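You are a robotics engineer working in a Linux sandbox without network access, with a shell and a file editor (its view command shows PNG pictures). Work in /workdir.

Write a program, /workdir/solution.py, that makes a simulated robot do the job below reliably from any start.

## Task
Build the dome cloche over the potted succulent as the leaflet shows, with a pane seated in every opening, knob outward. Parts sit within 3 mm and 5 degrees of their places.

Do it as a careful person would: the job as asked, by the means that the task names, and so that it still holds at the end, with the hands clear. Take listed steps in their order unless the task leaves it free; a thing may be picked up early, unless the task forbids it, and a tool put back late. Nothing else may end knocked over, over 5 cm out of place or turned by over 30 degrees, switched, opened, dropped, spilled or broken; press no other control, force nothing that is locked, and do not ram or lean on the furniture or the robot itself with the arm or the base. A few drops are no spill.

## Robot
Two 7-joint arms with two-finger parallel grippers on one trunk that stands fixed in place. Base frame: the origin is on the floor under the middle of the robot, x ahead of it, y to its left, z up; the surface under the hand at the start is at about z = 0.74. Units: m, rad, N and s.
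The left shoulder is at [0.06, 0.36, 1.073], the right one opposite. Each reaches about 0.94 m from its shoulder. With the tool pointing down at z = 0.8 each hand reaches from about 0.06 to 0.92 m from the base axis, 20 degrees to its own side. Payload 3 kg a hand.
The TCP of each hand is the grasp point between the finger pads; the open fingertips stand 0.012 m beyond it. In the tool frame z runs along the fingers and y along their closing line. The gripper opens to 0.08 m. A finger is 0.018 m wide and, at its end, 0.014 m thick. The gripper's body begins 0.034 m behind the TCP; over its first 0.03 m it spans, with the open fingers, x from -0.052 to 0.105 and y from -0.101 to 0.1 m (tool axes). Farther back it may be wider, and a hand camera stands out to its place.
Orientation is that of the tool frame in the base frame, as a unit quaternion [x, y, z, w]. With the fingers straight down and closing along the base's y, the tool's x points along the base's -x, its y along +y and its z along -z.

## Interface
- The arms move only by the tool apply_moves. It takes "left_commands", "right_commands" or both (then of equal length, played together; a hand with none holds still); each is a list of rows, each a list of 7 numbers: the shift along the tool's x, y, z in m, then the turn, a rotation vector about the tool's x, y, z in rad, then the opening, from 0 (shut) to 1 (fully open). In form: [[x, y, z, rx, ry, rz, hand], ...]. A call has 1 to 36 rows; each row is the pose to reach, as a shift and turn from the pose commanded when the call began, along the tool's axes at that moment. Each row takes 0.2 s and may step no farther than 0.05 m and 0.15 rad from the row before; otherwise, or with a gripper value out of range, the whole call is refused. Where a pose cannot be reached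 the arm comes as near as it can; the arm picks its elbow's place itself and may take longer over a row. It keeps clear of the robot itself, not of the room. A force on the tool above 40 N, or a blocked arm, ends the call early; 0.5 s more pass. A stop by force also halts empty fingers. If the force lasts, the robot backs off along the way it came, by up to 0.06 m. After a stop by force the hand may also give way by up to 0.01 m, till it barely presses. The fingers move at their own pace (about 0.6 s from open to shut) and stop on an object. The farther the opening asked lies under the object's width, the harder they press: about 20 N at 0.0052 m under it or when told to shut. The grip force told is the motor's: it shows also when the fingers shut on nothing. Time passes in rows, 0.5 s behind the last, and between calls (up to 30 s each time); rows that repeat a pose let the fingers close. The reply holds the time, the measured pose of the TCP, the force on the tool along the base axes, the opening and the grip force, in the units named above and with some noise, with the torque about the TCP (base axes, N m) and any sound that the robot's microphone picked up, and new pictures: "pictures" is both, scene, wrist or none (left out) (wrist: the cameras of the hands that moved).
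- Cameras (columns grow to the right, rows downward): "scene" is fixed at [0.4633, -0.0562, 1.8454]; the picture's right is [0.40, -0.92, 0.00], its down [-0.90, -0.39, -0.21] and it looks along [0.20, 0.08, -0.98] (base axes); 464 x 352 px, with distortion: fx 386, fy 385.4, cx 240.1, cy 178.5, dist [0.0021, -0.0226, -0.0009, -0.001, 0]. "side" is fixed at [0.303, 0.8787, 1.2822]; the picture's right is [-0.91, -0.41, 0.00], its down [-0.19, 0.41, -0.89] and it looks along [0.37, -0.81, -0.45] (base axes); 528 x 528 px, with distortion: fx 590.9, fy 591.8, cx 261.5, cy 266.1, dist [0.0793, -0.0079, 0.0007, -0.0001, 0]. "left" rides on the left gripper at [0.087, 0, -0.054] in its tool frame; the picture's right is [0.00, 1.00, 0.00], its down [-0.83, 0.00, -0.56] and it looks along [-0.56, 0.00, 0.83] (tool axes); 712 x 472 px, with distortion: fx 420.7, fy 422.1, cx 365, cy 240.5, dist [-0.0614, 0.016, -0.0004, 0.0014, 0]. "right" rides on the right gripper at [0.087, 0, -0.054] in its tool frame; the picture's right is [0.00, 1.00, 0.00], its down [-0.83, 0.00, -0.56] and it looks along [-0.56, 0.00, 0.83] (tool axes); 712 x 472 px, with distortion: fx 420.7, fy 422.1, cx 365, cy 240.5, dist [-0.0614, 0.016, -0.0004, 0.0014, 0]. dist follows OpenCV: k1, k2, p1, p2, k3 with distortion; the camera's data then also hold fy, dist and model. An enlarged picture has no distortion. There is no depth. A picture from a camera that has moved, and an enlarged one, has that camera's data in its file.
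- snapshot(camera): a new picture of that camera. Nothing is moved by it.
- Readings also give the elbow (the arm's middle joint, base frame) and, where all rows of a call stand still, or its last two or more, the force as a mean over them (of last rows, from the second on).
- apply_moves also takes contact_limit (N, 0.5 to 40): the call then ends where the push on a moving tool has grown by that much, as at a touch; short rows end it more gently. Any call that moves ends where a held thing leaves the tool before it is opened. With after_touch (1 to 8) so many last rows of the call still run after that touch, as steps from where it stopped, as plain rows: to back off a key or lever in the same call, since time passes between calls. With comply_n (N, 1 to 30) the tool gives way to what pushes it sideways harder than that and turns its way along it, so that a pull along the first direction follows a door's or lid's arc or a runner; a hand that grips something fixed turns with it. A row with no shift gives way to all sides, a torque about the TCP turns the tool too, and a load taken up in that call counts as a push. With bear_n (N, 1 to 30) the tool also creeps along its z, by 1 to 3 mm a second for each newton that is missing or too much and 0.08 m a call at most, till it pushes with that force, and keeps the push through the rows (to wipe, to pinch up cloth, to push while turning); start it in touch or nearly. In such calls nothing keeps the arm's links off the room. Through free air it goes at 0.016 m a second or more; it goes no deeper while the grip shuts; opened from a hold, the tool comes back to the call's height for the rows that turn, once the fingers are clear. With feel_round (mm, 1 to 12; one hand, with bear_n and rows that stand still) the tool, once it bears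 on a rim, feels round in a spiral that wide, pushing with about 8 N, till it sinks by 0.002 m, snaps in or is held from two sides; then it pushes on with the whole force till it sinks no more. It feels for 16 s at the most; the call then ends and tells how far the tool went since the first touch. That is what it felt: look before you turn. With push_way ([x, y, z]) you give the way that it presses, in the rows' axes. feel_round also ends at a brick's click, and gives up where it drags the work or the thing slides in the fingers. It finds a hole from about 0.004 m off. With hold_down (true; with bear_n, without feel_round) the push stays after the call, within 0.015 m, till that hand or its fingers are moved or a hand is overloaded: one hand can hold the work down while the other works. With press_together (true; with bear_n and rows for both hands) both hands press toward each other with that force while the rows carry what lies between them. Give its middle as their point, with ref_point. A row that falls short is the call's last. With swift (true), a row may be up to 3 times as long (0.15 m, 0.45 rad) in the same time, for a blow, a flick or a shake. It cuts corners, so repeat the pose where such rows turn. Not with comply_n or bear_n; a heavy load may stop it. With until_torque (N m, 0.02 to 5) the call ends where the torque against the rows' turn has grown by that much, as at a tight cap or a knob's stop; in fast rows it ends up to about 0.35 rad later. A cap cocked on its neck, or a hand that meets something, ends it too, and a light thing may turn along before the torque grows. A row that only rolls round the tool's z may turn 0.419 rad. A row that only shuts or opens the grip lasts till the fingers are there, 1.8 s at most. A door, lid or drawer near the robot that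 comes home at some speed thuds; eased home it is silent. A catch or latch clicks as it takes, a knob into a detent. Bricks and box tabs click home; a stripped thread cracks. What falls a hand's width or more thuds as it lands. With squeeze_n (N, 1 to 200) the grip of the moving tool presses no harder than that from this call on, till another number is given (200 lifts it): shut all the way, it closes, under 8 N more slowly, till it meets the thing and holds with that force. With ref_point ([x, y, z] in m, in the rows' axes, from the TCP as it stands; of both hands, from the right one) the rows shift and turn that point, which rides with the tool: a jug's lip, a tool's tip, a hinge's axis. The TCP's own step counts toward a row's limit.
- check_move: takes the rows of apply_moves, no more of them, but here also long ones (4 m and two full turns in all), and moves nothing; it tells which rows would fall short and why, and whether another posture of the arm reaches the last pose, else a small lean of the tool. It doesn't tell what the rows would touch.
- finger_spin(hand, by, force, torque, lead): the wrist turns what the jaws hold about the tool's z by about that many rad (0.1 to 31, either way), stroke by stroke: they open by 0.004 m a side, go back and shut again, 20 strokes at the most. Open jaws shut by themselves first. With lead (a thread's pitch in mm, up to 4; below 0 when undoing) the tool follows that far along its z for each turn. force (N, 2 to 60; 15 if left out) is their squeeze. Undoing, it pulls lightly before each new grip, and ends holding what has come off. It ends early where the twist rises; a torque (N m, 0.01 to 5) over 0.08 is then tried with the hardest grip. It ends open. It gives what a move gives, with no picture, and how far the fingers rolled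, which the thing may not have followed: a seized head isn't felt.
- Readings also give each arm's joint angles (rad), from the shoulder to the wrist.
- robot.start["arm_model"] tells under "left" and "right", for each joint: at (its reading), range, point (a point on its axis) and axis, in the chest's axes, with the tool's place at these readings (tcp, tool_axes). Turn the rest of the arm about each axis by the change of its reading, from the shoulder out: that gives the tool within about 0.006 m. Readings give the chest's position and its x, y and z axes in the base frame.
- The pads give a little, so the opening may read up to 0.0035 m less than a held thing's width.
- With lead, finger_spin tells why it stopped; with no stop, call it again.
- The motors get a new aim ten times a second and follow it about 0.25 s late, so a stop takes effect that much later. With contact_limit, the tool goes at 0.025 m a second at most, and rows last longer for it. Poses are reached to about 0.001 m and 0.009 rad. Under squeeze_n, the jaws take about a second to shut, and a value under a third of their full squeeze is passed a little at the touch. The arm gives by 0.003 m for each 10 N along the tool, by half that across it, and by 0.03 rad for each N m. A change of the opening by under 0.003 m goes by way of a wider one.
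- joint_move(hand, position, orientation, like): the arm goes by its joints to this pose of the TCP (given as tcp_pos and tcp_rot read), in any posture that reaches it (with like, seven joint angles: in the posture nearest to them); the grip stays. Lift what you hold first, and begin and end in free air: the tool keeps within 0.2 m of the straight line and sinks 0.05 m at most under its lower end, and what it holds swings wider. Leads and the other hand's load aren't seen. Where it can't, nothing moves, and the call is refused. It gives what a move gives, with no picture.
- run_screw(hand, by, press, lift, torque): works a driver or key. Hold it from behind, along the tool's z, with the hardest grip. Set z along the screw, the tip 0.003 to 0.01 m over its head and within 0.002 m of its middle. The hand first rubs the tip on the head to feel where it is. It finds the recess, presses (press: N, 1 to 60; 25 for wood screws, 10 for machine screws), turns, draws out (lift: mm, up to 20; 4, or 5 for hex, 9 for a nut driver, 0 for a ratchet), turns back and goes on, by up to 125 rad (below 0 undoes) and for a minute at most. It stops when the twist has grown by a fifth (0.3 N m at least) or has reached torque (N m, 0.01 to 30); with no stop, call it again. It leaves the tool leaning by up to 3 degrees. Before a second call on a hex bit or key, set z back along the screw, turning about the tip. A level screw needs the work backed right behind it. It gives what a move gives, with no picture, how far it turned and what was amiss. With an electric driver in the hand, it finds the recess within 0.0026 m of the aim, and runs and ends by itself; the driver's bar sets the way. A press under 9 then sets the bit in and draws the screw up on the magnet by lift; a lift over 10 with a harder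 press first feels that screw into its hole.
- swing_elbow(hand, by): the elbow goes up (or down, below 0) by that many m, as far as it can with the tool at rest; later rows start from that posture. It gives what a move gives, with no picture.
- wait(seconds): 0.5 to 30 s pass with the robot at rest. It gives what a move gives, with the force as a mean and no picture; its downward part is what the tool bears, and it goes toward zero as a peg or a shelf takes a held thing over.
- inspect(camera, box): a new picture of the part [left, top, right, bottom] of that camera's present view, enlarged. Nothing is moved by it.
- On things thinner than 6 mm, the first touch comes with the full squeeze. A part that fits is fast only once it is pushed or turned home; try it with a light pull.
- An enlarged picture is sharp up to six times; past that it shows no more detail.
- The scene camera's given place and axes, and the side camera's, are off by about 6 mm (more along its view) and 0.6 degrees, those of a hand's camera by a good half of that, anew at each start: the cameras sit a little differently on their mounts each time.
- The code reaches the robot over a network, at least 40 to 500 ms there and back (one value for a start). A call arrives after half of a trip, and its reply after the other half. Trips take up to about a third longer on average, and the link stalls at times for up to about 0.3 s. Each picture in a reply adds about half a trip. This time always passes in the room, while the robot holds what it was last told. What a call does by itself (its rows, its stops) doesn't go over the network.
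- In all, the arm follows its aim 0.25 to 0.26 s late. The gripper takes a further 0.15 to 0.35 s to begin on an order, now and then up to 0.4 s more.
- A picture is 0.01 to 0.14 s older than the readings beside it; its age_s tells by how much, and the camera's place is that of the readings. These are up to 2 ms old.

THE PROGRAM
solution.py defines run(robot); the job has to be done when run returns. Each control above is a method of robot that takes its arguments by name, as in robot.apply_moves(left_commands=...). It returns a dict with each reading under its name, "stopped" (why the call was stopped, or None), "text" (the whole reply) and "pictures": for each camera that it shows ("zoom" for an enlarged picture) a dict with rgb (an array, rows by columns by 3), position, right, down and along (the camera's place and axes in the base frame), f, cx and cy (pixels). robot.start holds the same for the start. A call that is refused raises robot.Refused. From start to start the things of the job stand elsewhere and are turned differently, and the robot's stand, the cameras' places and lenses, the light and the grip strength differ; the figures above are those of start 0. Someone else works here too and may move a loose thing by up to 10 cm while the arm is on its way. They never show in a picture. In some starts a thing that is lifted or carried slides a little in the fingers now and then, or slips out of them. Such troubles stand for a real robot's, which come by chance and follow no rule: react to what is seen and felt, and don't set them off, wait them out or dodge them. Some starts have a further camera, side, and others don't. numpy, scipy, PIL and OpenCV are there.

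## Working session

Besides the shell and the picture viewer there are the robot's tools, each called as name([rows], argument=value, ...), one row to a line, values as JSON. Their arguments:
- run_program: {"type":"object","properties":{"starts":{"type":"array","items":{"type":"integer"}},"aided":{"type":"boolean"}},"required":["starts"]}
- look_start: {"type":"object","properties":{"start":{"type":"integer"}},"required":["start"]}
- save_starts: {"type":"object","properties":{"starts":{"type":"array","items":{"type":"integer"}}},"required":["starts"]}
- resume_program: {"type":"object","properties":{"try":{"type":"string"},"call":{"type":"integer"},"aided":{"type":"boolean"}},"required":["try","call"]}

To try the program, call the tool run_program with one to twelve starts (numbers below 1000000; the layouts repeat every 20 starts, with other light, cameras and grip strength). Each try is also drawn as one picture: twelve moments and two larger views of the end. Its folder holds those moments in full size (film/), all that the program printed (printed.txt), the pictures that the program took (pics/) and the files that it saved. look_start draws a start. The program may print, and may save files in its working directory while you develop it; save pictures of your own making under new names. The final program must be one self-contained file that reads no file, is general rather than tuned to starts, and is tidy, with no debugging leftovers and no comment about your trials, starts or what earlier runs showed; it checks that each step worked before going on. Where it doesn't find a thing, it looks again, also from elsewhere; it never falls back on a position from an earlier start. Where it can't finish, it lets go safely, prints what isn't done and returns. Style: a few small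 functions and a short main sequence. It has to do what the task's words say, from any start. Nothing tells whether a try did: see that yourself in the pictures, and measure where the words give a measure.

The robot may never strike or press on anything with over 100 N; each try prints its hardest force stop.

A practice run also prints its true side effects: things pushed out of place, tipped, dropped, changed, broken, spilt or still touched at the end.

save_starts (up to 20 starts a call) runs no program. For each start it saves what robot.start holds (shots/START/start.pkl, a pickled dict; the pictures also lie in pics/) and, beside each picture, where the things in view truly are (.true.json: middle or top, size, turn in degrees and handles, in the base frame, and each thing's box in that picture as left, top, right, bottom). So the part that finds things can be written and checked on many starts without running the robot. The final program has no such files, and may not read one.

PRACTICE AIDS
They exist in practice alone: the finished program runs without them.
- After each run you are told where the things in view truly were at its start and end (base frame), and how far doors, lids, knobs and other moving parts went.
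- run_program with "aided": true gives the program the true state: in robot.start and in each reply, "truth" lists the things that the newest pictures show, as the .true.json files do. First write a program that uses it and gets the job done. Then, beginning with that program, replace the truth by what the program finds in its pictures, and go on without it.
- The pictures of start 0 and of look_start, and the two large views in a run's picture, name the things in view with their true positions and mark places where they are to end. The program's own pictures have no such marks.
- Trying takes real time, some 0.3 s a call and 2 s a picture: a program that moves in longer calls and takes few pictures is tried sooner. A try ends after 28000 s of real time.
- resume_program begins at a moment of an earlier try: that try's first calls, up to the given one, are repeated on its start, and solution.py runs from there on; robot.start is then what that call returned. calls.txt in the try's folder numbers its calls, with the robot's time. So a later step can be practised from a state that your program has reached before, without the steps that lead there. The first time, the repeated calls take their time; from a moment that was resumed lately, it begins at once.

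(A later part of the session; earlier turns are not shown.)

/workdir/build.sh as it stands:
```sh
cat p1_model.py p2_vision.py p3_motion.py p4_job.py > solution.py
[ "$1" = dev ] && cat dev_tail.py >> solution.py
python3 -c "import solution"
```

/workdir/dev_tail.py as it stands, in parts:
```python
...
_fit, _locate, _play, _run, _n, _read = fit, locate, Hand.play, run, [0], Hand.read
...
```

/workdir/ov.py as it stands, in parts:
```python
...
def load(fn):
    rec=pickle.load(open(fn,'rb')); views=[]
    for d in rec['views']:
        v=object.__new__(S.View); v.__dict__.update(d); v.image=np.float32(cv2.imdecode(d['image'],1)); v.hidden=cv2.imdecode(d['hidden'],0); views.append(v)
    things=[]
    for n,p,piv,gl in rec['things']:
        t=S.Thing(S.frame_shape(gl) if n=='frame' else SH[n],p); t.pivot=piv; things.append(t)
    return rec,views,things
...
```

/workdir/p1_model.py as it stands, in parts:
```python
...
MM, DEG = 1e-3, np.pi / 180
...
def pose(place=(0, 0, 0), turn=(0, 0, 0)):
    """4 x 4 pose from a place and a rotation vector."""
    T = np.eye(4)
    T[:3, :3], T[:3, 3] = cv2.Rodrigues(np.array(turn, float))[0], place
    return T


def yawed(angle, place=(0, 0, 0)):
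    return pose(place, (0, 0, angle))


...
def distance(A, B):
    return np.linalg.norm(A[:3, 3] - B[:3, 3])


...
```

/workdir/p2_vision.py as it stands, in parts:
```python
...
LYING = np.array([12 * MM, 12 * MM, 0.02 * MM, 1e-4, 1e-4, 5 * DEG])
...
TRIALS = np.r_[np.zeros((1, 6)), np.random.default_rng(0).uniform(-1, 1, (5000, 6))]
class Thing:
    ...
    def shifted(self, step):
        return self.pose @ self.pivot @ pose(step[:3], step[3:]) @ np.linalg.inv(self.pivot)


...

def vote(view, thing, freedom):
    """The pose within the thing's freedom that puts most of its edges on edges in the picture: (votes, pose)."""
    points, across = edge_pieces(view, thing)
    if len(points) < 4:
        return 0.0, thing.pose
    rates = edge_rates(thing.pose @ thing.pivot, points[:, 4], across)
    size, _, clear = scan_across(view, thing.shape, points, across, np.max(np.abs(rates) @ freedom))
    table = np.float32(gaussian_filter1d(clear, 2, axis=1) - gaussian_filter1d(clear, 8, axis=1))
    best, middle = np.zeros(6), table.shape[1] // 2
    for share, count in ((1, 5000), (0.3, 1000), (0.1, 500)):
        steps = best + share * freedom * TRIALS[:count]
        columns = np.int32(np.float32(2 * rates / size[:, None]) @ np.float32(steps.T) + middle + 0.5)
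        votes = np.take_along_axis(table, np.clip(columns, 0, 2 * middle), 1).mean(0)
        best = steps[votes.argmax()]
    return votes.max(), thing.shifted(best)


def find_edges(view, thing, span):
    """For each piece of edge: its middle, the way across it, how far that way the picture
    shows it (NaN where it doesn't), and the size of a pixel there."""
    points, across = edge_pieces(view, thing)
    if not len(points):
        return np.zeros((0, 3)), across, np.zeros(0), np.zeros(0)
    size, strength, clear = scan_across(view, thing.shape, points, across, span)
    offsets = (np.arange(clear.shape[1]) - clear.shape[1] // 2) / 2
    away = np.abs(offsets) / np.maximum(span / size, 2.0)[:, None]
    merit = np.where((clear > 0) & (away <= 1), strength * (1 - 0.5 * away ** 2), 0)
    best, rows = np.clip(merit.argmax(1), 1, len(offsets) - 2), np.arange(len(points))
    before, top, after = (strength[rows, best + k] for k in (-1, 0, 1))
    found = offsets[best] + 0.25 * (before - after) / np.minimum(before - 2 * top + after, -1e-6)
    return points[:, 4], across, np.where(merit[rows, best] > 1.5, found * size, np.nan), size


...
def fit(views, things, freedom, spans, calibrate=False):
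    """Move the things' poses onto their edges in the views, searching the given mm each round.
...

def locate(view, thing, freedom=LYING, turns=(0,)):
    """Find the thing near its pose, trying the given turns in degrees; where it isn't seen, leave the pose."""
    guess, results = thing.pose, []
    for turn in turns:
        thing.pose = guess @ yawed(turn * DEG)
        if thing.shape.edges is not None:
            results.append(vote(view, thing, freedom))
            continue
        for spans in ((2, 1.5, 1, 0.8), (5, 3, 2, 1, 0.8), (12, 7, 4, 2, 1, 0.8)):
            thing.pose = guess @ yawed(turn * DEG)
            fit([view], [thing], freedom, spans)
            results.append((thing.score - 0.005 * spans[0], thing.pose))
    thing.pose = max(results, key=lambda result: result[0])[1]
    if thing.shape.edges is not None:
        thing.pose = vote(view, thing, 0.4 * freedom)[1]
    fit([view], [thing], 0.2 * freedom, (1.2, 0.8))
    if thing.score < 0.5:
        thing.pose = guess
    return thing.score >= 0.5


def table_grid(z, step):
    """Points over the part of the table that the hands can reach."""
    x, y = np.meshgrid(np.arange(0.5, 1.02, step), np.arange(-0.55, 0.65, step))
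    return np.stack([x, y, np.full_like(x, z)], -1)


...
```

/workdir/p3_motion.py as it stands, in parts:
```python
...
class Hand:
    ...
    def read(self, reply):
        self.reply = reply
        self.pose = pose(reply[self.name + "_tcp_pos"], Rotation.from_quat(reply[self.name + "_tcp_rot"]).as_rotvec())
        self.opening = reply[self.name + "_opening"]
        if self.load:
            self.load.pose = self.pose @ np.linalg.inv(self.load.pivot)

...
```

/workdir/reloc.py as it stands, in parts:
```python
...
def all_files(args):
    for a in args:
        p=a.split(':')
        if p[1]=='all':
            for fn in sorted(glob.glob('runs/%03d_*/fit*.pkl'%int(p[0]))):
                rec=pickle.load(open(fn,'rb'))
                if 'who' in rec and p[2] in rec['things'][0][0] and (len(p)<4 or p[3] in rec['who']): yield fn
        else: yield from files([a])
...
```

```bash
cd /workdir; cat runs/007_start1/printed.txt | cut -c1-260 | sed -n 1,200p; cat ov.py reloc.py crop.py
```

```text
t2 l move<travel<look n8 [ 710.2  250.6 1068.2] y-0.1 t20.0 e[ 0.6  0.6 -1.4] op79.9/0 F[0.1 0.8 0.1] M0.02 q[ 0.2  0.6 -0.   1.1  0.1  1.7  0.1] 
  LOC 1 deck ok s0.99 [797.5 111.3 743.2] y19.8 t0.0 moved [-2.   2.   3.2] [0.  0.  1.8] (find<survey)
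t5 l move<travel<look n6 [ 733.1  110.  1010. ] y0.2 t10.1 e[-2.9 -1.3  0.5] op79.9/0 F[-1.1 -0.5  0.4] M0.04 q[0.3 0.7 0.  1.1 0.  1.5 0.3] 
t8 l move<travel<look n11 [788.2 125.7 872.6] y-60.2 t5.0 e[ 1.5 -0.8  0.7] op79.9/0 F[0.  0.2 0.7] M0.03 q[ 0.2  1.   0.1  1.  -0.2  1.2 -0.7] 
t11 l move<travel<look n11 [820.1 150.2 966. ] y-119.9 t10.0 e[-1.5  0.1 -0.9] op79.9/0 F[ 0.1 -0.8 -0.7] M0.02 q[ 0.2  0.9  0.2  0.9 -0.4  1.3 -1.7] 
t14 l move<travel<look n12 [762.1 109.4 849.5] y-175.0 t29.7 e[-0.1 -1.2 -0.3] op79.9/0 F[0.5 0.1 0.5] M0.03 q[ 0.2  0.8  0.2  1.7 -0.9  0.4 -2. ] 
  MOUNT 2 [ 1.4 -5.   2. ] [-5.8 -4.9  0.2] [795.  110.3 740. ] y19.8 t0.0 [0.99]
t19 l move<travel<park n22 [619.7 420.7 949.2] y-45.0 t0.6 e[0.7 0.3 0.8] op79.9/0 F[-0.2  0.7  0.2] M0.02 q[-0.1  0.2  0.   2.2 -0.   0.8 -0.9] 
t25 r move<travel<look n28 [ 751.2 -182.1 1068.4] y175.1 t25.0 e[-0.   1.1  0.5] op80.0/0 F[-1.3  0.1 -0.1] M0.06 q[-0.   0.3  0.3  1.8 -0.4  0.7 -2.5] 
t32 r move<travel<look n27 [ 708.5 -168.7 1019.5] y0.0 t9.9 e[ 0.2  1.1 -0.5] op80.0/0 F[-0.8 -0.4 -0.2] M0.06 q[ 0.3  0.6 -0.   1.4  0.1  1.4  0.3] 
t34 r move<travel<look n11 [ 777.7 -166.9  881.7] y60.2 t15.1 e[ 0.6 -0.2  0.7] op80.0/0 F[ 0.7 -0.2 -0.1] M0.02 q[ 0.3  1.   0.1  1.  -0.2  1.4 -0.7] 
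t38 r move<travel<look n12 [ 806.9 -224.8  968.1] y119.7 t5.3 e[-1.2  0.5  0.3] op80.0/0 F[ 0.1 -0.1 -1.2] M0.02 q[ 0.   0.8  0.3  1.2 -0.3  1.2 -1.8] 
t41 r move<travel<look n13 [ 741.5 -167.1  858.3] y175.3 t30.0 e[ 1.2  0.3 -0.5] op80.0/0 F[-0.2  0.2  0.6] M0.01 q[ 0.1  0.7  0.1  1.8 -1.   0.3 -2. ] 
  MOUNT 8 [-0.1 -1.2  5.6] [-1.1  2.3 -0.2] [792.2 -99.3 748. ] y17.0 t0.0 [1.0, 0.98, 1.0, 1.0, 1.0]
t43 r move<travel<look n8 [ 748.6 -181.5 1070. ] y175.1 t24.8 e[-1.7  0.7 -2. ] op80.0/0 F[-0.5 -0.1 -0.2] M0.03 q[-0.1  0.3  0.5  1.8 -0.5  0.7 -2.5] 
  LOC 9 pot ok s0.69 [ 871.6 -100.2  747. ] y7.3 t0.0 moved [ 0.5  0.9 -1. ] [ 0.  -0.   7.3] (find<place_pot)
t46 r move<travel<pick n9 [ 832.5 -110.1  838.9] y-165.1 t35.0 e[ 1.3 -0.5  2.8] op65.1/0 F[-0.8  0.1 -0.4] M0.04 q[ 0.   1.   0.3  1.4 -0.8  0.2 -2.5] 
  LOC 10 pot ok s0.62 [ 870.7 -100.1  748. ] y-0.0 t0.0 moved [-0.8  0.1 -0. ] [ 0. -0. -0.] (pick<place_pot)
t48 r move<pick<place_pot n6 [ 872.  -101.5  778.4] y-165.2 t35.2 e[0.3 1.7 1. ] op65.1/0 F[-0.1 -0.1  0.2] M0.04 q[ 0.1  1.3  0.3  1.  -0.8  0.3 -2.6] 
t50 r grip<pick<place_pot n2 [ 871.9 -101.3  778.6] y-165.0 t35.2 e[ 0.1 -0.2 -0.2] op45.9/30 F[ 0.1 -0.2  1. ] M0.04 q[ 0.1  1.3  0.3  1.  -0.8  0.3 -2.6] 
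t51 r move<place_pot<run n3 [ 870.9 -101.7  806.8] y-165.2 t35.2 e[-0.8  0.1 -0.8] op45.9/30 F[-0.1  0.  -0.4] M0.04 q[ 0.1  1.2  0.3  1.1 -0.8  0.3 -2.6] 
t54 r move<insert<place_pot n11 [800.6  55.1 805.5] y-160.4 t35.2 e[-0.6 -0.8  1. ] op45.9/30 F[-0.2  0.6 -1.3] M0.04 q[ 0.3  1.2  0.3  1.1 -0.8  0.3 -2.4] 
  LOC 11 pot ok s0.71 [799.2  55.7 774.3] y4.6 t0.2 moved [-0.6  0.3  0.2] [ 0. -0. -0.] (measure<insert)
  LOC 12 deck ok s1.00 [794.4 110.8 739.9] y19.5 t0.1 moved [-0.3  0.6 -0.1] [-0.1 -0.  -0.2] (measure<insert)
  ERR [  0.4 -55.3  20.4] [-0.2 -0.1  0. ]
t56 r move<settle<insert n4 [796.4 109.9 800.9] y-160.4 t35.2 e[ 0.9  0.4 -0.5] op45.9/30 F[-0.1 -0.3 -0.7] M0.02 q[ 0.4  1.3  0.3  0.9 -0.8  0.4 -2.5] 
t56 r move<settle<insert n2 [795.6 109.5 800.2] y-160.4 t35.1 e[-0.3  0.5 -0.4] op45.9/30 F[-0.5  0.3 -1.1] M0.04 q[ 0.4  1.3  0.3  0.9 -0.8  0.4 -2.5] 
t59 r press<insert<place_pot n14 [796.  110.1 788.2] y-160.3 t35.1 e[ 2.8  0.  -3.8] op45.9/29 F[ 0.4  0.4 -0.3] M0.04 q[ 0.4  1.4  0.3  0.8 -0.8  0.4 -2.5] stopped in row 12 (right hand): TOUCH
t61 r release<place_pot<run n2 [796.  110.2 788.3] y-160.4 t35.1 e[ 0.1 -0.1 -0.1] op55.9/0 F[-0.2 -0.2  0.2] M0.04 q[ 0.4  1.4  0.3  0.8 -0.8  0.4 -2.5] 
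t63 r move<release<place_pot n6 [754.6  96.3 850.4] y-160.4 t35.1 e[-0.  -0.9 -0.9] op55.9/0 F[-0.5  0.3 -0.2] M0.02 q[ 0.4  1.   0.2  1.3 -0.9  0.3 -2.3] 
  LOC 13 pot ok s0.96 [794.8 110.3 753.9] y4.5 t0.1 moved [ 0.3 -0.5 -0. ] [-0.  0. -0.] (place_pot<run)
t66 r move<travel<park n12 [ 622.4 -242.7  947.3] y149.7 t0.1 e[3.4 1.1 2.7] op55.9/0 F[-0.3 -0.1 -0.2] M0.05 q[-0.2  0.3  0.4  2.1 -0.1  0.8 -2.3] 
t69 l move<travel<look n11 [ 709.6  250.3 1066.3] y-0.2 t20.2 e[0.5 0.3 0.6] op79.9/0 F[ 0.   0.1 -1. ] M0.05 q[0.1 0.6 0.  1.1 0.  1.7 0.2] 
  LOC 14 fram ok s0.63 [717.1 397.3 739.5] y19.0 t0.0 moved [ 0.8 -1.  -0.5] [ 0. -0.  1.] (find<place_frame)
t74 l move<travel<pick n14 [689.7 386.6 911.1] y-70.7 t0.0 e[-1.2  0.1 -0.6] op30.7/0 F[-0.3 -0.4  0. ] M0.04 q[-0.2  0.4  0.1  1.9 -0.1  0.8 -1.2] 
  LOC 15 fram ok s0.85 [716.9 397.9 740. ] y18.9 t0.0 moved [ 0.   0.7 -0. ] [-0.   0.  -0.1] (pick<place_frame)
t76 l move<pick<place_frame n6 [688.5 388.9 836. ] y-71.2 t0.4 e[ 0.6 -0.3 -0.5] op30.7/0 F[ 0.9 -0.2  0.1] M0.02 q[-0.2  0.6  0.1  1.9 -0.1  0.7 -1.2] 
t77 l grip<pick<place_frame n2 [688.5 388.8 836. ] y-71.2 t0.1 e[-0.1 -0.   0. ] op11.7/30 F[-0.5 -0.6 -0.1] M0.16 q[-0.2  0.6  0.1  1.9 -0.1  0.7 -1.2] 
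t82 l move<place_frame<run n21 [765.3 101.1 920.6] y-70.5 t0.2 e[-0.1 -0.8 -0.7] op11.7/30 F[-0.5  0.8 -1. ] M0.06 q[ 0.2  0.8  0.2  1.3 -0.2  1.1 -0.8] 
t83 l move<insert<place_frame n4 [765.3 101.5 884.5] y-70.5 t0.2 e[ 0.3 -0.7  0.4] op11.7/30 F[ 0.6  0.8 -1.5] M0.09 q[ 0.2  0.9  0.2  1.3 -0.2  1.  -0.8] 
  LOC 16 fram ok s0.80 [794.4 110.2 788.5] y19.5 t0.5 moved [-0.3  0.2  0.1] [ 0.  -0.1  0.1] (measure<insert)
  ERR [-0.2 -0.6 34.6] [-0.4 -0.1  0. ]
t85 l move<settle<insert n3 [767.  102.1 863.9] y-70.6 t0.4 e[0.  1.4 0.1] op11.7/30 F[-0.3  0.2 -2.1] M0.06 q[ 0.2  0.9  0.2  1.2 -0.2  1.  -0.8] 
t86 l move<settle<insert n2 [766.  101.6 863.8] y-70.6 t0.4 e[-0.1  0.3  0.2] op11.7/31 F[ 0.1  0.7 -1.6] M0.05 q[ 0.2  0.9  0.2  1.3 -0.2  1.  -0.8] 
t89 l press<insert<place_frame n13 [766.3 101.8 849.8] y-70.5 t0.3 e[-0.   0.6 -1.3] op11.7/30 F[0.1 1.  0.7] M0.15 q[ 0.2  0.9  0.2  1.2 -0.2  1.  -0.8] 
  LOC 17 fram ok s0.83 [794.8 110.8 753.6] y19.5 t0.2 moved [-0.  0. -0.] [-0.1  0.   0. ] (measure<insert)
  ERR [ 0.4 -0.1 -0.2] [-0.1  0.1  0. ]
t91 l release<place_frame<run n2 [766.2 101.9 848.9] y-70.5 t0.3 e[ 0.1 -0.1  0.9] op21.2/0 F[0.1 0.3 0.1] M0.03 q[ 0.2  0.9  0.2  1.2 -0.2  1.  -0.8] 
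t93 l move<release<place_frame n7 [765.8 101.4 923.2] y-70.5 t0.2 e[ 0.  -0.8  0.7] op21.2/0 F[-0.6  0.1 -1. ] M0.02 q[ 0.2  0.8  0.2  1.2 -0.2  1.1 -0.8] 
  LOC 18 fram ok s0.84 [794.7 110.6 753.6] y19.5 t0.2 moved [-0.1 -0.1 -0. ] [-0.1 -0.  -0. ] (place_frame<run)
t94 l move<travel<pick n3 [767.2 101.2 924.3] y-70.5 t0.1 e[0.3 0.4 0.2] op30.7/0 F[ 0.1 -0.3 -0.2] M0.04 q[ 0.2  0.8  0.2  1.2 -0.2  1.1 -0.8] 
  LOC 19 fram ok s0.85 [794.6 110.9 754. ] y19.5 t0.0 moved [-0.   0.3 -0. ] [0. 0. 0.] (pick<turn_deck)
t96 l move<pick<turn_deck n6 [767.2 102.2 850.5] y-70.5 t0.1 e[ 1.   0.7 -1. ] op30.7/0 F[0.5 0.3 0. ] M0.05 q[ 0.2  0.9  0.2  1.2 -0.2  1.  -0.8] 
t98 l grip<pick<turn_deck n2 [766.9 102.1 850.4] y-70.5 t0.4 e[ 0.  -0.3  0.1] op11.8/30 F[0.  1.  0.4] M0.05 q[ 0.2  0.9  0.2  1.3 -0.2  1.  -0.8] 
t100 l move<turn_deck<glaze n10 [741.4 110.2 852.7] y-28.8 t0.3 e[-1.5  0.6 -2.3] op15.8/30 F[3.3 1.9 2.8] M0.56 q[ 0.3  0.8  0.1  1.4 -0.1  0.9 -0.1] 
t102 l release<turn_deck<glaze n2 [741.3 110.3 852.8] y-29.0 t0.3 e[ 0.1  0.  -0.1] op25.5/0 F[ 0.8  0.5 -0.4] M0.04 q[ 0.3  0.8  0.1  1.4 -0.1  0.9 -0.1] 
t104 l move<release<turn_deck n7 [739.2 109.5 925.1] y-28.0 t0.2 e[ 1.2 -2.   2.7] op25.5/0 F[-0.3  0.1 -0.2] M0.02 q[ 0.3  0.7  0.1  1.4 -0.1  1.  -0.1] 
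  LOC 20 fram ok s0.80 [766.8 130.8 754. ] y46.1 t0.0 moved [4.6 4.  0. ] [ 0.   0.  14.1] (turn_deck<glaze)
t106 l move<travel<pick n5 [746.1 109.4 924.1] y-43.8 t0.3 e[ 0.1 -0.2  0.4] op30.3/0 F[-0.8  0.6  0.6] M0.04 q[ 0.3  0.7  0.1  1.4 -0.1  1.  -0.4] 
  LOC 21 fram ok s0.85 [767.1 130.5 754. ] y46.2 t0.0 moved [-0.  -0.4 -0. ] [0. 0. 0.] (pick<turn_deck)
t108 l move<pick<turn_deck n6 [747.9 109.1 849.7] y-43.8 t0.4 e[-1.   0.8 -0.2] op30.3/0 F[-0.4 -0.3 -0.2] M0.01 q[ 0.3  0.8  0.1  1.4 -0.1  0.9 -0.4] 
t110 l grip<pick<turn_deck n2 [747.9 109.1 849.7] y-43.8 t0.4 e[-0.  0.  0.] op11.4/30 F[ 0.7 -0.4  1.1] M0.10 q[ 0.3  0.8  0.1  1.4 -0.1  0.9 -0.4] 
t113 l move<turn_deck<glaze n11 [740.5 107.8 850. ] y-86.9 t0.2 e[-1.1 -0.7 -0.3] op16.2/30 F[ 0.9 -1.1  0.6] M0.66 q[ 0.2  0.8  0.2  1.4 -0.2  0.9 -1. ] 
t114 l release<turn_deck<glaze n2 [740.5 107.8 850.1] y-87.9 t0.2 e[ 0.  -0.  -0.1] op26.5/0 F[-0.1 -0.2  0.1] M0.05 q[ 0.2  0.8  0.3  1.4 -0.2  0.9 -1.1] 
t116 l move<release<turn_deck n6 [740.  109.4 925.2] y-88.1 t0.2 e[ 1.6 -0.7 -0.1] op26.5/0 F[ 0.7 -0.2  0.1] M0.04 q[ 0.1  0.7  0.3  1.4 -0.2  1.  -1.1] 
  LOC 22 fram ok s0.82 [768.7 119.  754. ] y18.3 t0.0 moved [-0.1 -7.   0. ] [  0.    0.  -13.7] (turn_deck<glaze)
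t118 l move<travel<pick n5 [741.1 108.9 923.8] y-71.7 t0.0 e[-0.9  0.2  0.7] op30.3/0 F[-0.1  0.6  1. ] M0.01 q[ 0.2  0.7  0.2  1.4 -0.2  1.  -0.8] 
  LOC 23 fram ok s0.86 [768.6 118.8 754. ] y18.2 t0.0 moved [-0.1 -0.2 -0. ] [ 0.   0.  -0.1] (pick<turn_deck)
t120 l move<pick<turn_deck n6 [740.  109.5 850. ] y-71.8 t0.0 e[ 0.1 -0.6 -0.5] op30.3/0 F[-1.4  0.9 -0.8] M0.05 q[ 0.2  0.8  0.2  1.4 -0.2  0.9 -0.8] 
t122 l grip<pick<turn_deck n2 [740.1 109.6 850.1] y-71.7 t0.0 e[ 0.1  0.1 -0.1] op11.3/30 F[ 1.1 -0.3  0. ] M0.01 q[ 0.2  0.8  0.2  1.4 -0.2  0.9 -0.8] 
t124 l move<turn_deck<glaze n11 [740.1 109.7 849.9] y-29.1 t0.4 e[-0.3  0.6  0.2] op17.7/30 F[-0.4 -0.1  0.4] M0.63 q[ 0.3  0.8  0.1  1.4 -0.1  0.9 -0.1] 
t126 l release<turn_deck<glaze n2 [740.1 109.7 849.9] y-27.9 t0.0 e[0. 0. 0.] op28.2/0 F[ 0.6  0.6 -0.4] M0.04 q[ 0.3  0.8  0.1  1.4 -0.1  0.9 -0.1] 
t128 l move<release<turn_deck n7 [739.7 110.1 925.1] y-27.9 t0.0 e[ 0.5  0.2 -0.2] op28.2/0 F[ 0.1  0.8 -1.3] M0.01 q[ 0.3  0.7  0.1  1.4 -0.1  1.  -0.1] 
  LOC 24 fram ok s0.84 [761.9 129.5 754. ] y42.2 t0.0 moved [-0.2  5.5 -0. ] [-0.   0.  10.2] (turn_deck<glaze)
t130 l move<travel<pick n5 [740.5 109.4 924.1] y-47.9 t0.1 e[-0.5  0.1  0.4] op31.1/0 F[-0.5  0.6 -0.5] M0.03 q[ 0.2  0.7  0.1  1.4 -0.1  1.  -0.4] 
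  LOC 25 fram ok s0.84 [762.3 129.5 754. ] y42.3 t0.0 moved [ 0.2 -0.3  0. ] [0. 0. 0.] (pick<turn_deck)
t132 l move<pick<turn_deck n6 [740.8 109.7 848.2] y-47.9 t0.1 e[-0.2  0.3  1.3] op31.1/0 F[-0.7  0.5  0.8] M0.05 q[ 0.3  0.8  0.1  1.4 -0.1  0.9 -0.4] 
t134 l grip<pick<turn_deck n2 [740.7 109.4 848.2] y-48.0 t0.1 e[-0.2 -0.3 -0. ] op11.5/30 F[-2.7  0.   0.6] M0.05 q[ 0.3  0.8  0.1  1.4 -0.1  0.9 -0.4] 
t136 l move<turn_deck<glaze n10 [740.2 108.7 849.5] y-86.8 t0.3 e[-0.4  0.  -1.3] op13.5/30 F[0.8 0.5 1.2] M0.57 q[ 0.2  0.8  0.3  1.4 -0.2  0.9 -1. ] 
t138 l release<turn_deck<glaze n2 [740.1 108.6 849.5] y-87.7 t0.4 e[-0.1 -0.1  0. ] op23.6/0 F[ 0.   0.  -0.5] M0.04 q[ 0.2  0.8  0.3  1.4 -0.2  0.9 -1. ] 
t140 l move<release<turn_deck n7 [739.  108.3 925.9] y-87.7 t0.4 e[ 0.2 -0.9 -1.4] op23.6/0 F[ 0.3 -0.1  0.4] M0.06 q[ 0.1  0.7  0.3  1.4 -0.2  1.  -1.1] 
  LOC 26 fram ok s0.81 [769.2 116.3 754. ] y11.0 t0.0 moved [-1.  -9.7 -0. ] [  0.   0. -21.] (turn_deck<glaze)
Traceback (most recent call last):
  File "solution.py", line 926, in run
    try: _run(robot)
         ~~~~^^^^^^^
  File "solution.py", line 876, in run
    job.glaze(index, yaw)
    ~~~~~~~~~^^^^^^^^^^^^
  File "solution.py", line 843, in glaze
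    self.turn_deck(yaw)
    ~~~~~~~~~~~~~~^^^^^
  File "solution.py", line 816, in turn_deck
    raise Trouble("the deck does not turn as it should")
<run_path>.Trouble: the deck does not turn as it should
END
"""ov.py out.png cols scale run/fitNNN.pkl ... : overlay before (red) / after (green)"""
import sys, pickle, numpy as np, cv2
import solution as S
SH={s.name:s for s in (S.FRAME,S.DECK,S.POT,*S.PANE.values())}
def load(fn):
    rec=pickle.load(open(fn,'rb')); views=[]
    for d in rec['views']:
        v=object.__new__(S.View); v.__dict__.update(d); v.image=np.float32(cv2.imdecode(d['image'],1)); v.hidden=cv2.imdecode(d['hidden'],0); views.append(v)
    things=[]
    for n,p,piv,gl in rec['things']:
        t=S.Thing(S.frame_shape(gl) if n=='frame' else SH[n],p); t.pivot=piv; things.append(t)
    return rec,views,things
def draw(im,v,t,col,k=1):
    pts,_=S.edge_pieces(v,t)
    for p in v.project(pts) if len(pts) else []:
        cv2.line(im,tuple(np.int32(((p[0]+.5)*k-.5)*16)),tuple(np.int32(((p[-1]+.5)*k-.5)*16)),col,1,cv2.LINE_AA,4)
def base(v,k=1):
    im=np.uint8(np.clip(v.image,0,255)).copy(); 
    im=cv2.resize(im,None,fx=k,fy=k,interpolation=cv2.INTER_CUBIC if k>1 else cv2.INTER_AREA)
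    c,_=cv2.findContours(cv2.resize(v.hidden,None,fx=k,fy=k),cv2.RETR_LIST,cv2.CHAIN_APPROX_SIMPLE); cv2.drawContours(im,c,-1,(255,255,0),1)
    return im
def sheet(ims,cols,out):
    h=max(i.shape[0] for i in ims); w=max(i.shape[1] for i in ims); rows=-(-len(ims)//cols)
    o=np.zeros((rows*h,cols*w,3),np.uint8)
    for n,i in enumerate(ims): o[n//cols*h:n//cols*h+i.shape[0],n%cols*w:n%cols*w+i.shape[1]]=i
    cv2.imwrite(out,o[...,::-1])
def files(args):
    import glob
    for a in args:
        r,ns=a.split(':'); d=glob.glob('runs/%03d_*'%int(r))[0]
        for n in ns.split(','): yield d+'/fit%03d.pkl'%int(n)
if __name__=='__main__':
    out,cols,k=sys.argv[1],int(sys.argv[2]),float(sys.argv[3]); ims=[]
    for fn in files(sys.argv[4:]):
        rec,views,things=load(fn); v=views[-1]; im=base(v,k)
        for t,a in zip(things,rec['after']):
            if t.shape.edges is None: draw(im,v,t,(255,0,0),k)
            t.pose=a; draw(im,v,t,(0,255,0),k)
        cv2.putText(im,fn[5:8]+':'+fn[-7:-4]+' %.2f'%rec['score'][0],(5,18),0,.6,(255,255,255),2); ims.append(im)
    sheet(ims,cols,out)
"""reloc.py run:n,n | run:all:name  re-run locate on saved views"""
import sys, glob, time; from ov import *
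np.set_printoptions(precision=1, suppress=True, linewidth=200)
def all_files(args):
    for a in args:
        p=a.split(':')
        if p[1]=='all':
            for fn in sorted(glob.glob('runs/%03d_*/fit*.pkl'%int(p[0]))):
                rec=pickle.load(open(fn,'rb'))
                if 'who' in rec and p[2] in rec['things'][0][0] and (len(p)<4 or p[3] in rec['who']): yield fn
        else: yield from files([a])
if __name__=='__main__':
  for fn in all_files(sys.argv[1:]):
    rec,(v,),(t,)=load(fn); b=t.pose; t0=time.time(); ok=S._locate(v,t,rec['freedom'],rec['turns']); d=S.between(b@t.pivot,t.pose@t.pivot); o=S.between(b@t.pivot,rec['after'][0]@t.pivot)
    print(fn[5:8],fn[-7:-4],t.shape.name[:4],rec['who'][:14].ljust(14),'s%.2f'%t.score,S._p(t.pose),d[:3,3]*1e3,S.turn_of(d)/S.DEG,'| was s%.2f'%rec['score'][0],o[:3,3]*1e3,'%.2fs'%(time.time()-t0))
"""crop.py out cols scale x0,y0,x1,y1 run:n,n"""
import sys; from ov import *
out,cols,k=sys.argv[1],int(sys.argv[2]),float(sys.argv[3]); x0,y0,x1,y1=[int(int(a)*k) for a in sys.argv[4].split(',')]; ims=[]
for fn in files(sys.argv[5:]):
    rec,views,things=load(fn); v=views[-1]; im=base(v,k)
    for t,a in zip(things,rec['after']):
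        if t.shape.edges is None: draw(im,v,t,(255,0,0),k)
        t.pose=a; draw(im,v,t,(0,255,0),k)
    im=im[y0:y1,x0:x1].copy(); cv2.putText(im,fn[5:8]+':'+fn[-7:-4]+' %.2f'%rec['score'][0],(5,18),0,.6,(255,255,255),2); ims.append(im)
sheet(ims,cols,out)
```

```bash
cd /workdir && python3 - <<'E'
import re
s=open('ov.py').read()
s=s.replace("""d=glob.glob('runs/%03d_*'%int(r))[0]""","""d=glob.glob('runs/%03d_start%s'%(int(r.split('.')[0]),(r.split('.')+['*'])[1]))[0]""")
s=s.replace("""fn[5:8]+':'+fn[-7:-4]""","""fn[5:8]+'.'+fn.split('/')[1][9:]+':'+fn[-7:-4]""")
open('ov.py','w').write(s)
s=open('reloc.py').read()
s=s.replace("""glob.glob('runs/%03d_*/fit*.pkl'%int(p[0]))""","""glob.glob('runs/%s_start%s/fit*.pkl'%('*' if p[0]=='*' else '%03d'%int(p[0].split('.')[0]),(p[0].split('.')+['*'])[1]))""")
s=s.replace("print(fn[5:8],","print(fn[5:8]+'.'+fn.split('/')[1][9:],")
open('reloc.py','w').write(s)
s=open('crop.py').read()
s=s.replace("""fn[5:8]+':'+fn[-7:-4]""","""fn[5:8]+'.'+fn.split('/')[1][9:]+':'+fn[-7:-4]""")
open('crop.py','w').write(s)
E
python3 ov.py v/a.png 2 1 7.0:16,17,18,19; grep -n "MOUNT" runs/007_start0/printed.txt runs/006_start0/printed.txt
```

```text
runs/007_start0/printed.txt:7:  MOUNT 2 [-3.8  3.2 -0.3] [-0.8  1.1 -0.1] [763.5 124.4 740. ] y7.2 t0.0 [0.95]
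runs/007_start0/printed.txt:15:  MOUNT 10 [-1.5 -2.3  2.2] [ 1.4  1.3 -0.3] [ 728.3 -101.3  748. ] y16.2 t0.0 [1.0, 1.0, 0.94, 0.96, 1.0, 1.0]
runs/006_start0/printed.txt:7:  MOUNT 2 [-3.9  3.1 -0.2] [-1.   1.3 -0.2] [763.5 124.3 740. ] y7.2 t0.0 [0.97]
runs/006_start0/printed.txt:14:  MOUNT 7 [-1.8 -1.9  2.1] [ 3.3  2.  -0. ] [ 728.3 -101.5  748. ] y16.3 t0.0 [1.0, 0.9, 1.0, 1.0]
```

View /workdir/v/a.png

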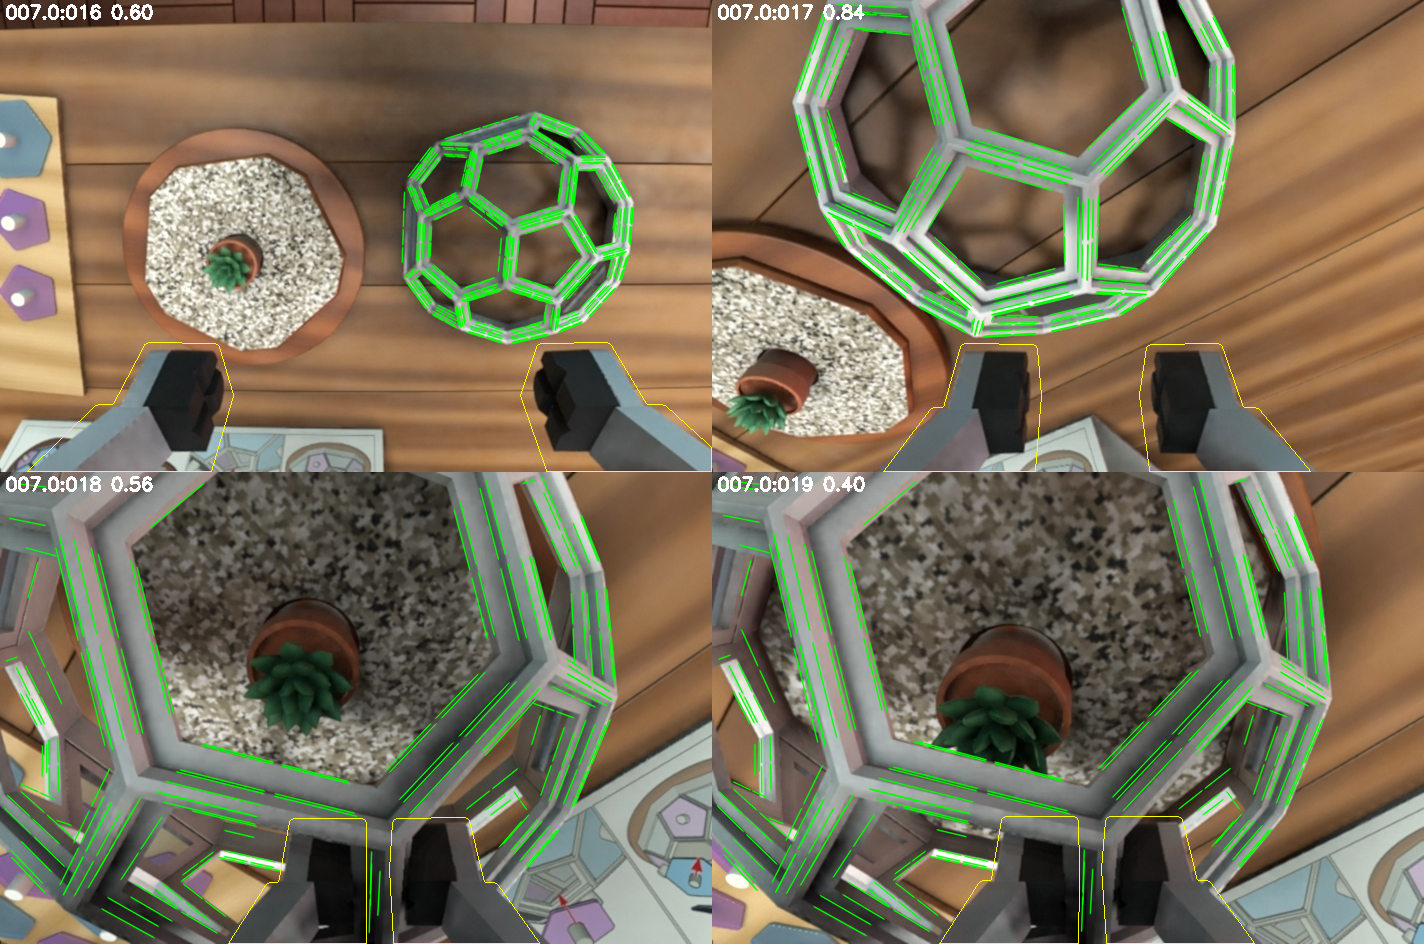

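```bash
cd /workdir && python3 - <<'E'
s=open('p2_vision.py').read()
old=s[s.index("    best, middle = np.zeros(6), table.shape[1] // 2"):s.index("def find_edges")]
new='''    rates, middle = np.float32(2 * rates / size[:, None]), table.shape[1] // 2

    def votes(steps):
        columns = np.int32(rates @ np.float32(steps.reshape(-1, 6).T) + middle + 0.5)
        return np.take_along_axis(table, np.clip(columns, 0, 2 * middle), 1).mean(0).reshape(steps.shape[:-1])

    steps = freedom * np.r_[TRIALS, 0.3 * TRIALS[:1000]]
    best = steps[np.argsort(votes(steps))[-24:]]
    for share, trials in zip((0.3, 0.2, 0.1, 0.05), TRIALS[1:401].reshape(4, -1, 6)):
        steps = best[:, None] + share * freedom * np.r_[TRIALS[:1], trials]
        best = steps[np.arange(len(best)), votes(steps).argmax(1)]
    return votes(best).max(), thing.shifted(best[votes(best).argmax()])


'''
s=s.replace(old,new)
open('p2_vision.py','w').write(s)
E
sh build.sh dev; cat > t_vote.py <<'E'
import sys,time; from reloc import *
rng=np.random.default_rng(1)
for fn in all_files(sys.argv[1:]):
    rec,(v,),(t,)=load(fn); g=t.pose; t0=time.time(); S._locate(v,t,rec['freedom'],rec['turns']); dt=time.time()-t0; ref=t.pose; s0=t.score; out=[]
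    for k in range(12):
        t.pose=ref; t.pose=t.shifted(rng.uniform(-1,1,6)*rec['freedom']*.7); S._locate(v,t,rec['freedom'],rec['turns']); out.append('%.2f/%.1f'%(t.score,S.distance(t.pose@t.pivot,ref@t.pivot)*1e3))
    print(fn[5:],rec['who'][:10],'%.2f %.2fs'%(s0,dt),' '.join(out))
E
python3 t_vote.py '*:all:frame:measure'
```

```text
005_start0/fit024.pkl measure<in 0.83 0.16s 0.83/0.0 0.83/0.0 0.83/0.0 0.83/0.0 0.83/0.0 0.55/1.7 0.83/0.0 0.83/0.0 0.83/0.0 0.83/0.0 0.50/4.0 0.83/0.0
006_start0/fit015.pkl measure<in 0.79 0.11s 0.61/1.9 0.52/3.4 0.79/0.0 0.79/0.0 0.79/0.0 0.79/0.0 0.80/0.0 0.80/0.0 0.79/0.0 0.80/0.0 0.79/0.0 0.79/0.0
006_start0/fit016.pkl measure<in 0.83 0.11s 0.83/0.0 0.83/0.0 0.83/0.0 0.83/0.0 0.83/0.0 0.83/0.0 0.83/0.0 0.83/0.0 0.83/0.0 0.83/0.0 0.83/0.0 0.83/0.0
006_start0/fit029.pkl measure<in 0.85 0.07s 0.85/0.1 0.85/0.0 0.85/0.0 0.85/0.0 0.85/0.0 0.85/0.0 0.85/0.0 0.85/0.1 0.85/0.0 0.85/0.0 0.85/0.0 0.85/0.0
006_start0/fit031.pkl measure<in 0.84 0.05s 0.84/0.0 0.84/0.1 0.84/0.0 0.84/0.0 0.84/0.1 0.84/0.1 0.84/0.1 0.84/0.1 0.84/0.1 0.84/0.0 0.84/0.0 0.84/0.0
006_start0/fit042.pkl measure<in 0.78 0.07s 0.78/0.0 0.77/0.0 0.77/0.0 0.77/0.0 0.78/0.0 0.77/0.0 0.78/0.0 0.80/0.1 0.78/0.0 0.79/0.0 0.78/0.0 0.78/0.0
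006_start0/fit044.pkl measure<in 0.78 0.06s 0.78/0.0 0.79/0.1 0.79/0.1 0.79/0.2 0.79/0.1 0.79/0.1 0.78/0.0 0.78/0.0 0.79/0.0 0.79/0.1 0.79/0.2 0.78/0.1
006_start0/fit046.pkl measure<in 0.81 0.06s 0.81/0.0 0.80/0.1 0.80/0.1 0.80/0.1 0.80/0.1 0.81/0.0 0.80/0.1 0.80/0.0 0.80/0.1 0.81/0.0 0.79/0.1 0.80/0.1
006_start0/fit048.pkl measure<in 0.81 0.06s 0.80/0.0 0.80/0.0 0.80/0.1 0.79/0.1 0.80/0.0 0.79/0.1 0.80/0.0 0.79/0.1 0.80/0.1 0.79/0.1 0.80/0.0 0.79/0.1
006_start0/fit050.pkl measure<in 0.78 0.07s 0.77/0.0 0.77/0.0 0.78/0.0 0.77/0.0 0.78/0.0 0.78/0.1 0.77/0.0 0.78/0.1 0.78/0.0 0.77/0.0 0.77/0.0 0.78/0.1
006_start0/fit052.pkl measure<in 0.78 0.07s 0.77/0.0 0.78/0.0 0.78/0.0 0.77/0.0 0.78/0.0 0.78/0.0 0.77/0.0 0.76/0.1 0.76/0.1 0.77/0.0 0.77/0.1 0.78/0.0
006_start0/fit054.pkl measure<in 0.79 0.06s 0.81/0.0 0.80/0.0 0.79/0.0 0.81/0.0 0.79/0.0 0.81/0.0 0.81/0.0 0.81/0.0 0.79/0.0 0.80/0.0 0.80/0.0 0.79/0.0
006_start0/fit056.pkl measure<in 0.79 0.06s 0.80/0.0 0.80/0.0 0.79/0.0 0.80/0.0 0.80/0.0 0.78/0.0 0.79/0.0 0.78/0.0 0.78/0.0 0.78/0.0 0.78/0.0 0.78/0.0
007_start0/fit018.pkl measure<in 0.81 0.14s 0.81/0.0 0.74/0.1 0.81/0.0 0.81/0.0 0.81/0.0 0.81/0.0 0.81/0.0 0.81/0.0 0.81/0.0 0.82/0.0 0.81/0.0 0.81/0.0
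007_start0/fit019.pkl measure<in 0.82 0.12s 0.82/0.0 0.82/0.0 0.82/0.0 0.82/0.0 0.82/0.0 0.82/0.0 0.82/0.0 0.82/0.0 0.59/2.3 0.82/0.0 0.60/2.5 0.82/0.0
007_start1/fit016.pkl measure<in 0.78 0.12s 0.78/0.0 0.78/0.0 0.78/0.0 0.56/1.8 0.78/0.0 0.55/2.5 0.78/0.0 0.78/0.0 0.78/0.0 0.78/0.0 0.78/0.0 0.78/0.0
007_start1/fit017.pkl measure<in 0.81 0.11s 0.81/0.0 0.55/3.1 0.80/0.0 0.60/2.3 0.63/1.8 0.81/0.0 0.81/0.0 0.81/0.0 0.81/0.0 0.81/0.0 0.81/0.0 0.81/0.0
```

```bash
cd /workdir && python3 - <<'E'
s=open('p2_vision.py').read()
old=s[s.index("def locate("):s.index("def table_grid")]
new='''def locate(view, thing, freedom=LYING, turns=(0,)):
    """Find the thing near its pose, trying the given turns in degrees; where it isn't seen, leave the pose."""
    guess, results = thing.pose, []
    starts = [guess @ yawed(turn * DEG) for turn in turns]
    if thing.shape.edges is None:
        for start, spans in itertools.product(starts, ((2, 1.5, 1, 0.8), (5, 3, 2, 1, 0.8), (12, 7, 4, 2, 1, 0.8))):
            thing.pose = start
            fit([view], [thing], freedom, spans)
            results.append((thing.score - 0.005 * spans[0], thing.pose))
    else:
        thing.pose = max((vote(view, thing, start, freedom) for start in starts), key=lambda result: result[0])[1]
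        for share in (0.4, 0.8, 0.5):
            thing.pose = vote(view, thing, thing.pose, share * freedom)[1]
            fit([view], [thing], 0.2 * freedom, (1.2, 0.8))
            results.append((thing.score, thing.pose))
    thing.pose = max(results, key=lambda result: result[0])[1]
    fit([view], [thing], 0.2 * freedom, (1.2, 0.8))
    if thing.score < 0.5:
        thing.pose = guess
    return thing.score >= 0.5


'''
s=s.replace(old,new)
s=s.replace('''def vote(view, thing, freedom):
    """The pose within the thing's freedom that puts most of its edges on edges in the picture: (votes, pose)."""
''','''def vote(view, thing, start, freedom):
    """The pose near the start that puts most of the thing's edges on edges in the picture: (votes, pose)."""
    thing.pose = start
''')
open('p2_vision.py','w').write(s)
E
sh build.sh dev; python3 t_vote.py '*:all:frame:measure' | cut -c1-170; python3 t_vote.py '*:all:frame:find' '*:all:frame:turn_deck'| cut -c1-170
```

```text
005_start0/fit024.pkl measure<in 0.83 0.32s 0.83/0.0 0.83/0.0 0.83/0.0 0.83/0.0 0.83/0.0 0.83/0.0 0.83/0.0 0.83/0.0 0.83/0.0 0.83/0.0 0.83/0.0 0.83/0.0
006_start0/fit015.pkl measure<in 0.79 0.24s 0.79/0.0 0.79/0.0 0.79/0.0 0.79/0.0 0.79/0.0 0.79/0.0 0.79/0.0 0.79/0.0 0.79/0.0 0.79/0.0 0.79/0.0 0.79/0.0
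006_start0/fit016.pkl measure<in 0.83 0.26s 0.83/0.0 0.83/0.0 0.83/0.0 0.83/0.0 0.83/0.0 0.83/0.0 0.83/0.0 0.83/0.0 0.83/0.0 0.83/0.0 0.83/0.0 0.83/0.0
006_start0/fit029.pkl measure<in 0.85 0.16s 0.85/0.0 0.85/0.0 0.85/0.0 0.85/0.0 0.85/0.0 0.86/0.0 0.85/0.0 0.85/0.0 0.85/0.0 0.86/0.0 0.85/0.0 0.86/0.0
006_start0/fit031.pkl measure<in 0.84 0.12s 0.84/0.0 0.84/0.0 0.84/0.1 0.84/0.0 0.84/0.0 0.84/0.0 0.84/0.0 0.84/0.0 0.84/0.0 0.84/0.0 0.84/0.0 0.84/0.1
006_start0/fit042.pkl measure<in 0.78 0.16s 0.78/0.0 0.78/0.0 0.79/0.0 0.79/0.0 0.79/0.0 0.78/0.0 0.78/0.0 0.78/0.0 0.77/0.0 0.79/0.0 0.78/0.0 0.78/0.0
006_start0/fit044.pkl measure<in 0.79 0.12s 0.79/0.0 0.79/0.0 0.79/0.0 0.79/0.0 0.79/0.0 0.79/0.0 0.79/0.1 0.79/0.0 0.79/0.1 0.79/0.1 0.79/0.1 0.79/0.0
006_start0/fit046.pkl measure<in 0.81 0.13s 0.81/0.0 0.81/0.0 0.81/0.0 0.81/0.0 0.81/0.0 0.81/0.0 0.81/0.0 0.80/0.0 0.81/0.0 0.81/0.0 0.80/0.0 0.81/0.0
006_start0/fit048.pkl measure<in 0.81 0.12s 0.81/0.0 0.81/0.0 0.81/0.0 0.80/0.0 0.80/0.0 0.80/0.0 0.80/0.0 0.80/0.0 0.81/0.0 0.81/0.0 0.80/0.0 0.80/0.0
006_start0/fit050.pkl measure<in 0.78 0.15s 0.78/0.0 0.78/0.0 0.78/0.0 0.78/0.0 0.78/0.0 0.78/0.0 0.78/0.0 0.78/0.0 0.78/0.0 0.78/0.0 0.78/0.0 0.78/0.0
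006_start0/fit052.pkl measure<in 0.78 0.15s 0.78/0.0 0.77/0.0 0.77/0.0 0.77/0.0 0.77/0.0 0.77/0.0 0.77/0.0 0.78/0.0 0.77/0.0 0.77/0.0 0.77/0.0 0.78/0.0
006_start0/fit054.pkl measure<in 0.80 0.15s 0.80/0.0 0.80/0.0 0.79/0.0 0.79/0.0 0.80/0.0 0.80/0.0 0.80/0.0 0.80/0.0 0.80/0.0 0.80/0.0 0.80/0.0 0.79/0.0
006_start0/fit056.pkl measure<in 0.79 0.15s 0.80/0.0 0.79/0.0 0.79/0.0 0.79/0.0 0.79/0.0 0.79/0.0 0.79/0.0 0.79/0.0 0.79/0.0 0.80/0.0 0.79/0.0 0.79/0.0
007_start0/fit018.pkl measure<in 0.81 0.31s 0.81/0.0 0.81/0.0 0.81/0.0 0.81/0.0 0.81/0.0 0.81/0.0 0.81/0.0 0.81/0.0 0.81/0.0 0.81/0.0 0.81/0.0 0.81/0.0
007_start0/fit019.pkl measure<in 0.82 0.31s 0.82/0.0 0.82/0.0 0.82/0.0 0.82/0.0 0.82/0.0 0.82/0.0 0.82/0.0 0.82/0.0 0.82/0.0 0.82/0.0 0.82/0.0 0.82/0.0
007_start1/fit016.pkl measure<in 0.78 0.28s 0.78/0.0 0.78/0.0 0.78/0.0 0.78/0.0 0.78/0.0 0.78/0.0 0.78/0.0 0.78/0.0 0.78/0.0 0.78/0.0 0.78/0.0 0.78/0.0
007_start1/fit017.pkl measure<in 0.81 0.27s 0.81/0.0 0.49/3.3 0.81/0.0 0.81/0.0 0.81/0.0 0.81/0.0 0.81/0.0 0.81/0.0 0.81/0.0 0.81/0.0 0.81/0.0 0.81/0.0
005_start0/fit022.pkl find<place 0.59 0.56s 0.59/0.0 0.59/0.0 0.59/0.0 0.59/0.0 0.59/0.0 0.59/0.0 0.59/0.0 0.59/0.0 0.59/0.0 0.59/0.0 0.59/0.0 0.59/0.0
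006_start0/fit013.pkl find<place 0.56 0.43s 0.56/0.0 0.57/0.1 0.57/0.0 0.56/0.0 0.56/0.0 0.57/0.0 0.57/0.1 0.57/0.1 0.57/0.0 0.56/0.0 0.57/0.1 0.57/0.0
007_start0/fit016.pkl find<place 0.60 0.60s 0.60/0.0 0.60/0.0 0.59/0.0 0.59/0.0 0.60/0.0 0.60/0.0 0.60/0.0 0.60/0.0 0.59/0.0 0.60/0.0 0.60/0.0 0.60/0.0
007_start1/fit014.pkl find<place 0.62 0.58s 0.62/0.0 0.62/0.0 0.62/0.0 0.62/0.0 0.62/0.0 0.62/0.0 0.62/0.0 0.62/0.0 0.62/0.0 0.62/0.0 0.62/0.0 0.62/0.0
006_start0/fit018.pkl pick<turn_ 0.85 0.35s 0.84/0.0 0.85/0.0 0.85/0.0 0.84/0.0 0.85/0.0 0.85/0.0 0.85/0.0 0.85/0.0 0.84/0.0 0.85/0.0 0.85/0.0 0.84/0.0
006_start0/fit019.pkl turn_deck< 0.78 1.18s 0.78/0.0 0.77/0.0 0.78/0.0 0.77/0.0 0.77/0.0 0.77/0.0 0.78/0.0 0.77/0.0 0.78/0.0 0.78/0.0 0.78/0.0 0.77/0.0
006_start0/fit020.pkl pick<turn_ 0.83 0.33s 0.83/0.0 0.82/0.0 0.82/0.0 0.83/0.0 0.83/0.0 0.82/0.0 0.83/0.0 0.84/0.0 0.84/0.0 0.83/0.0 0.83/0.0 0.83/0.0
006_start0/fit021.pkl turn_deck< 0.80 1.18s 0.80/0.0 0.80/0.0 0.80/0.0 0.80/0.0 0.80/0.0 0.80/0.0 0.80/0.0 0.80/0.0 0.80/0.0 0.80/0.0 0.80/0.0 0.80/0.0
006_start0/fit033.pkl pick<turn_ 0.82 0.33s 0.82/0.0 0.82/0.0 0.82/0.0 0.82/0.0 0.82/0.0 0.82/0.0 0.82/0.0 0.82/0.0 0.82/0.0 0.82/0.0 0.82/0.0 0.82/0.0
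006_start0/fit034.pkl turn_deck< 0.81 1.09s 0.81/0.0 0.81/0.0 0.81/0.0 0.81/0.0 0.81/0.0 0.81/0.0 0.81/0.0 0.81/0.0 0.81/0.0 0.81/0.0 0.81/0.0 0.81/0.0
007_start1/fit019.pkl pick<turn_ 0.85 0.36s 0.85/0.0 0.85/0.0 0.85/0.0 0.85/0.0 0.85/0.0 0.85/0.0 0.85/0.0 0.85/0.0 0.85/0.0 0.85/0.0 0.85/0.0 0.85/0.0
007_start1/fit020.pkl turn_deck< 0.81 1.20s 0.81/0.0 0.83/0.0 0.79/0.0 0.81/0.0 0.82/0.0 0.82/0.0 0.81/0.0 0.82/0.0 0.81/0.0 0.81/0.0 0.82/0.0 0.82/0.0
007_start1/fit021.pkl pick<turn_ 0.84 0.37s 0.84/0.0 0.84/0.0 0.84/0.0 0.84/0.0 0.84/0.0 0.84/0.0 0.84/0.0 0.84/0.0 0.84/0.0 0.84/0.0 0.84/0.0 0.84/0.0
007_start1/fit022.pkl turn_deck< 0.82 1.05s 0.82/0.0 0.82/0.0 0.82/0.0 0.82/0.0 0.82/0.0 0.81/0.0 0.81/0.0 0.82/0.0 0.82/0.0 0.82/0.0 0.82/0.0 0.81/0.0
007_start1/fit023.pkl pick<turn_ 0.86 0.38s 0.85/0.0 0.85/0.0 0.85/0.0 0.85/0.0 0.86/0.0 0.86/0.0 0.86/0.0 0.86/0.0 0.85/0.0 0.85/0.0 0.85/0.0 0.86/0.0
007_start1/fit024.pkl turn_deck< 0.85 1.22s 0.85/0.0 0.85/0.0 0.85/0.0 0.85/0.0 0.86/0.0 0.85/0.0 0.85/0.0 0.86/0.0 0.86/0.0 0.86/0.0 0.85/0.0 0.86/0.0
007_start1/fit025.pkl pick<turn_ 0.84 0.38s 0.85/0.0 0.84/0.0 0.85/0.1 0.85/0.0 0.83/0.0 0.84/0.0 0.84/0.0 0.84/0.0 0.85/0.0 0.84/0.0 0.84/0.0 0.85/0.0
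007_start1/fit026.pkl turn_deck< 0.80 1.06s 0.81/0.0 0.82/0.0 0.81/0.0 0.80/0.0 0.81/0.0 0.80/0.0 0.82/0.0 0.81/0.0 0.81/0.0 0.80/0.0 0.80/0.0 0.81/0.0
```

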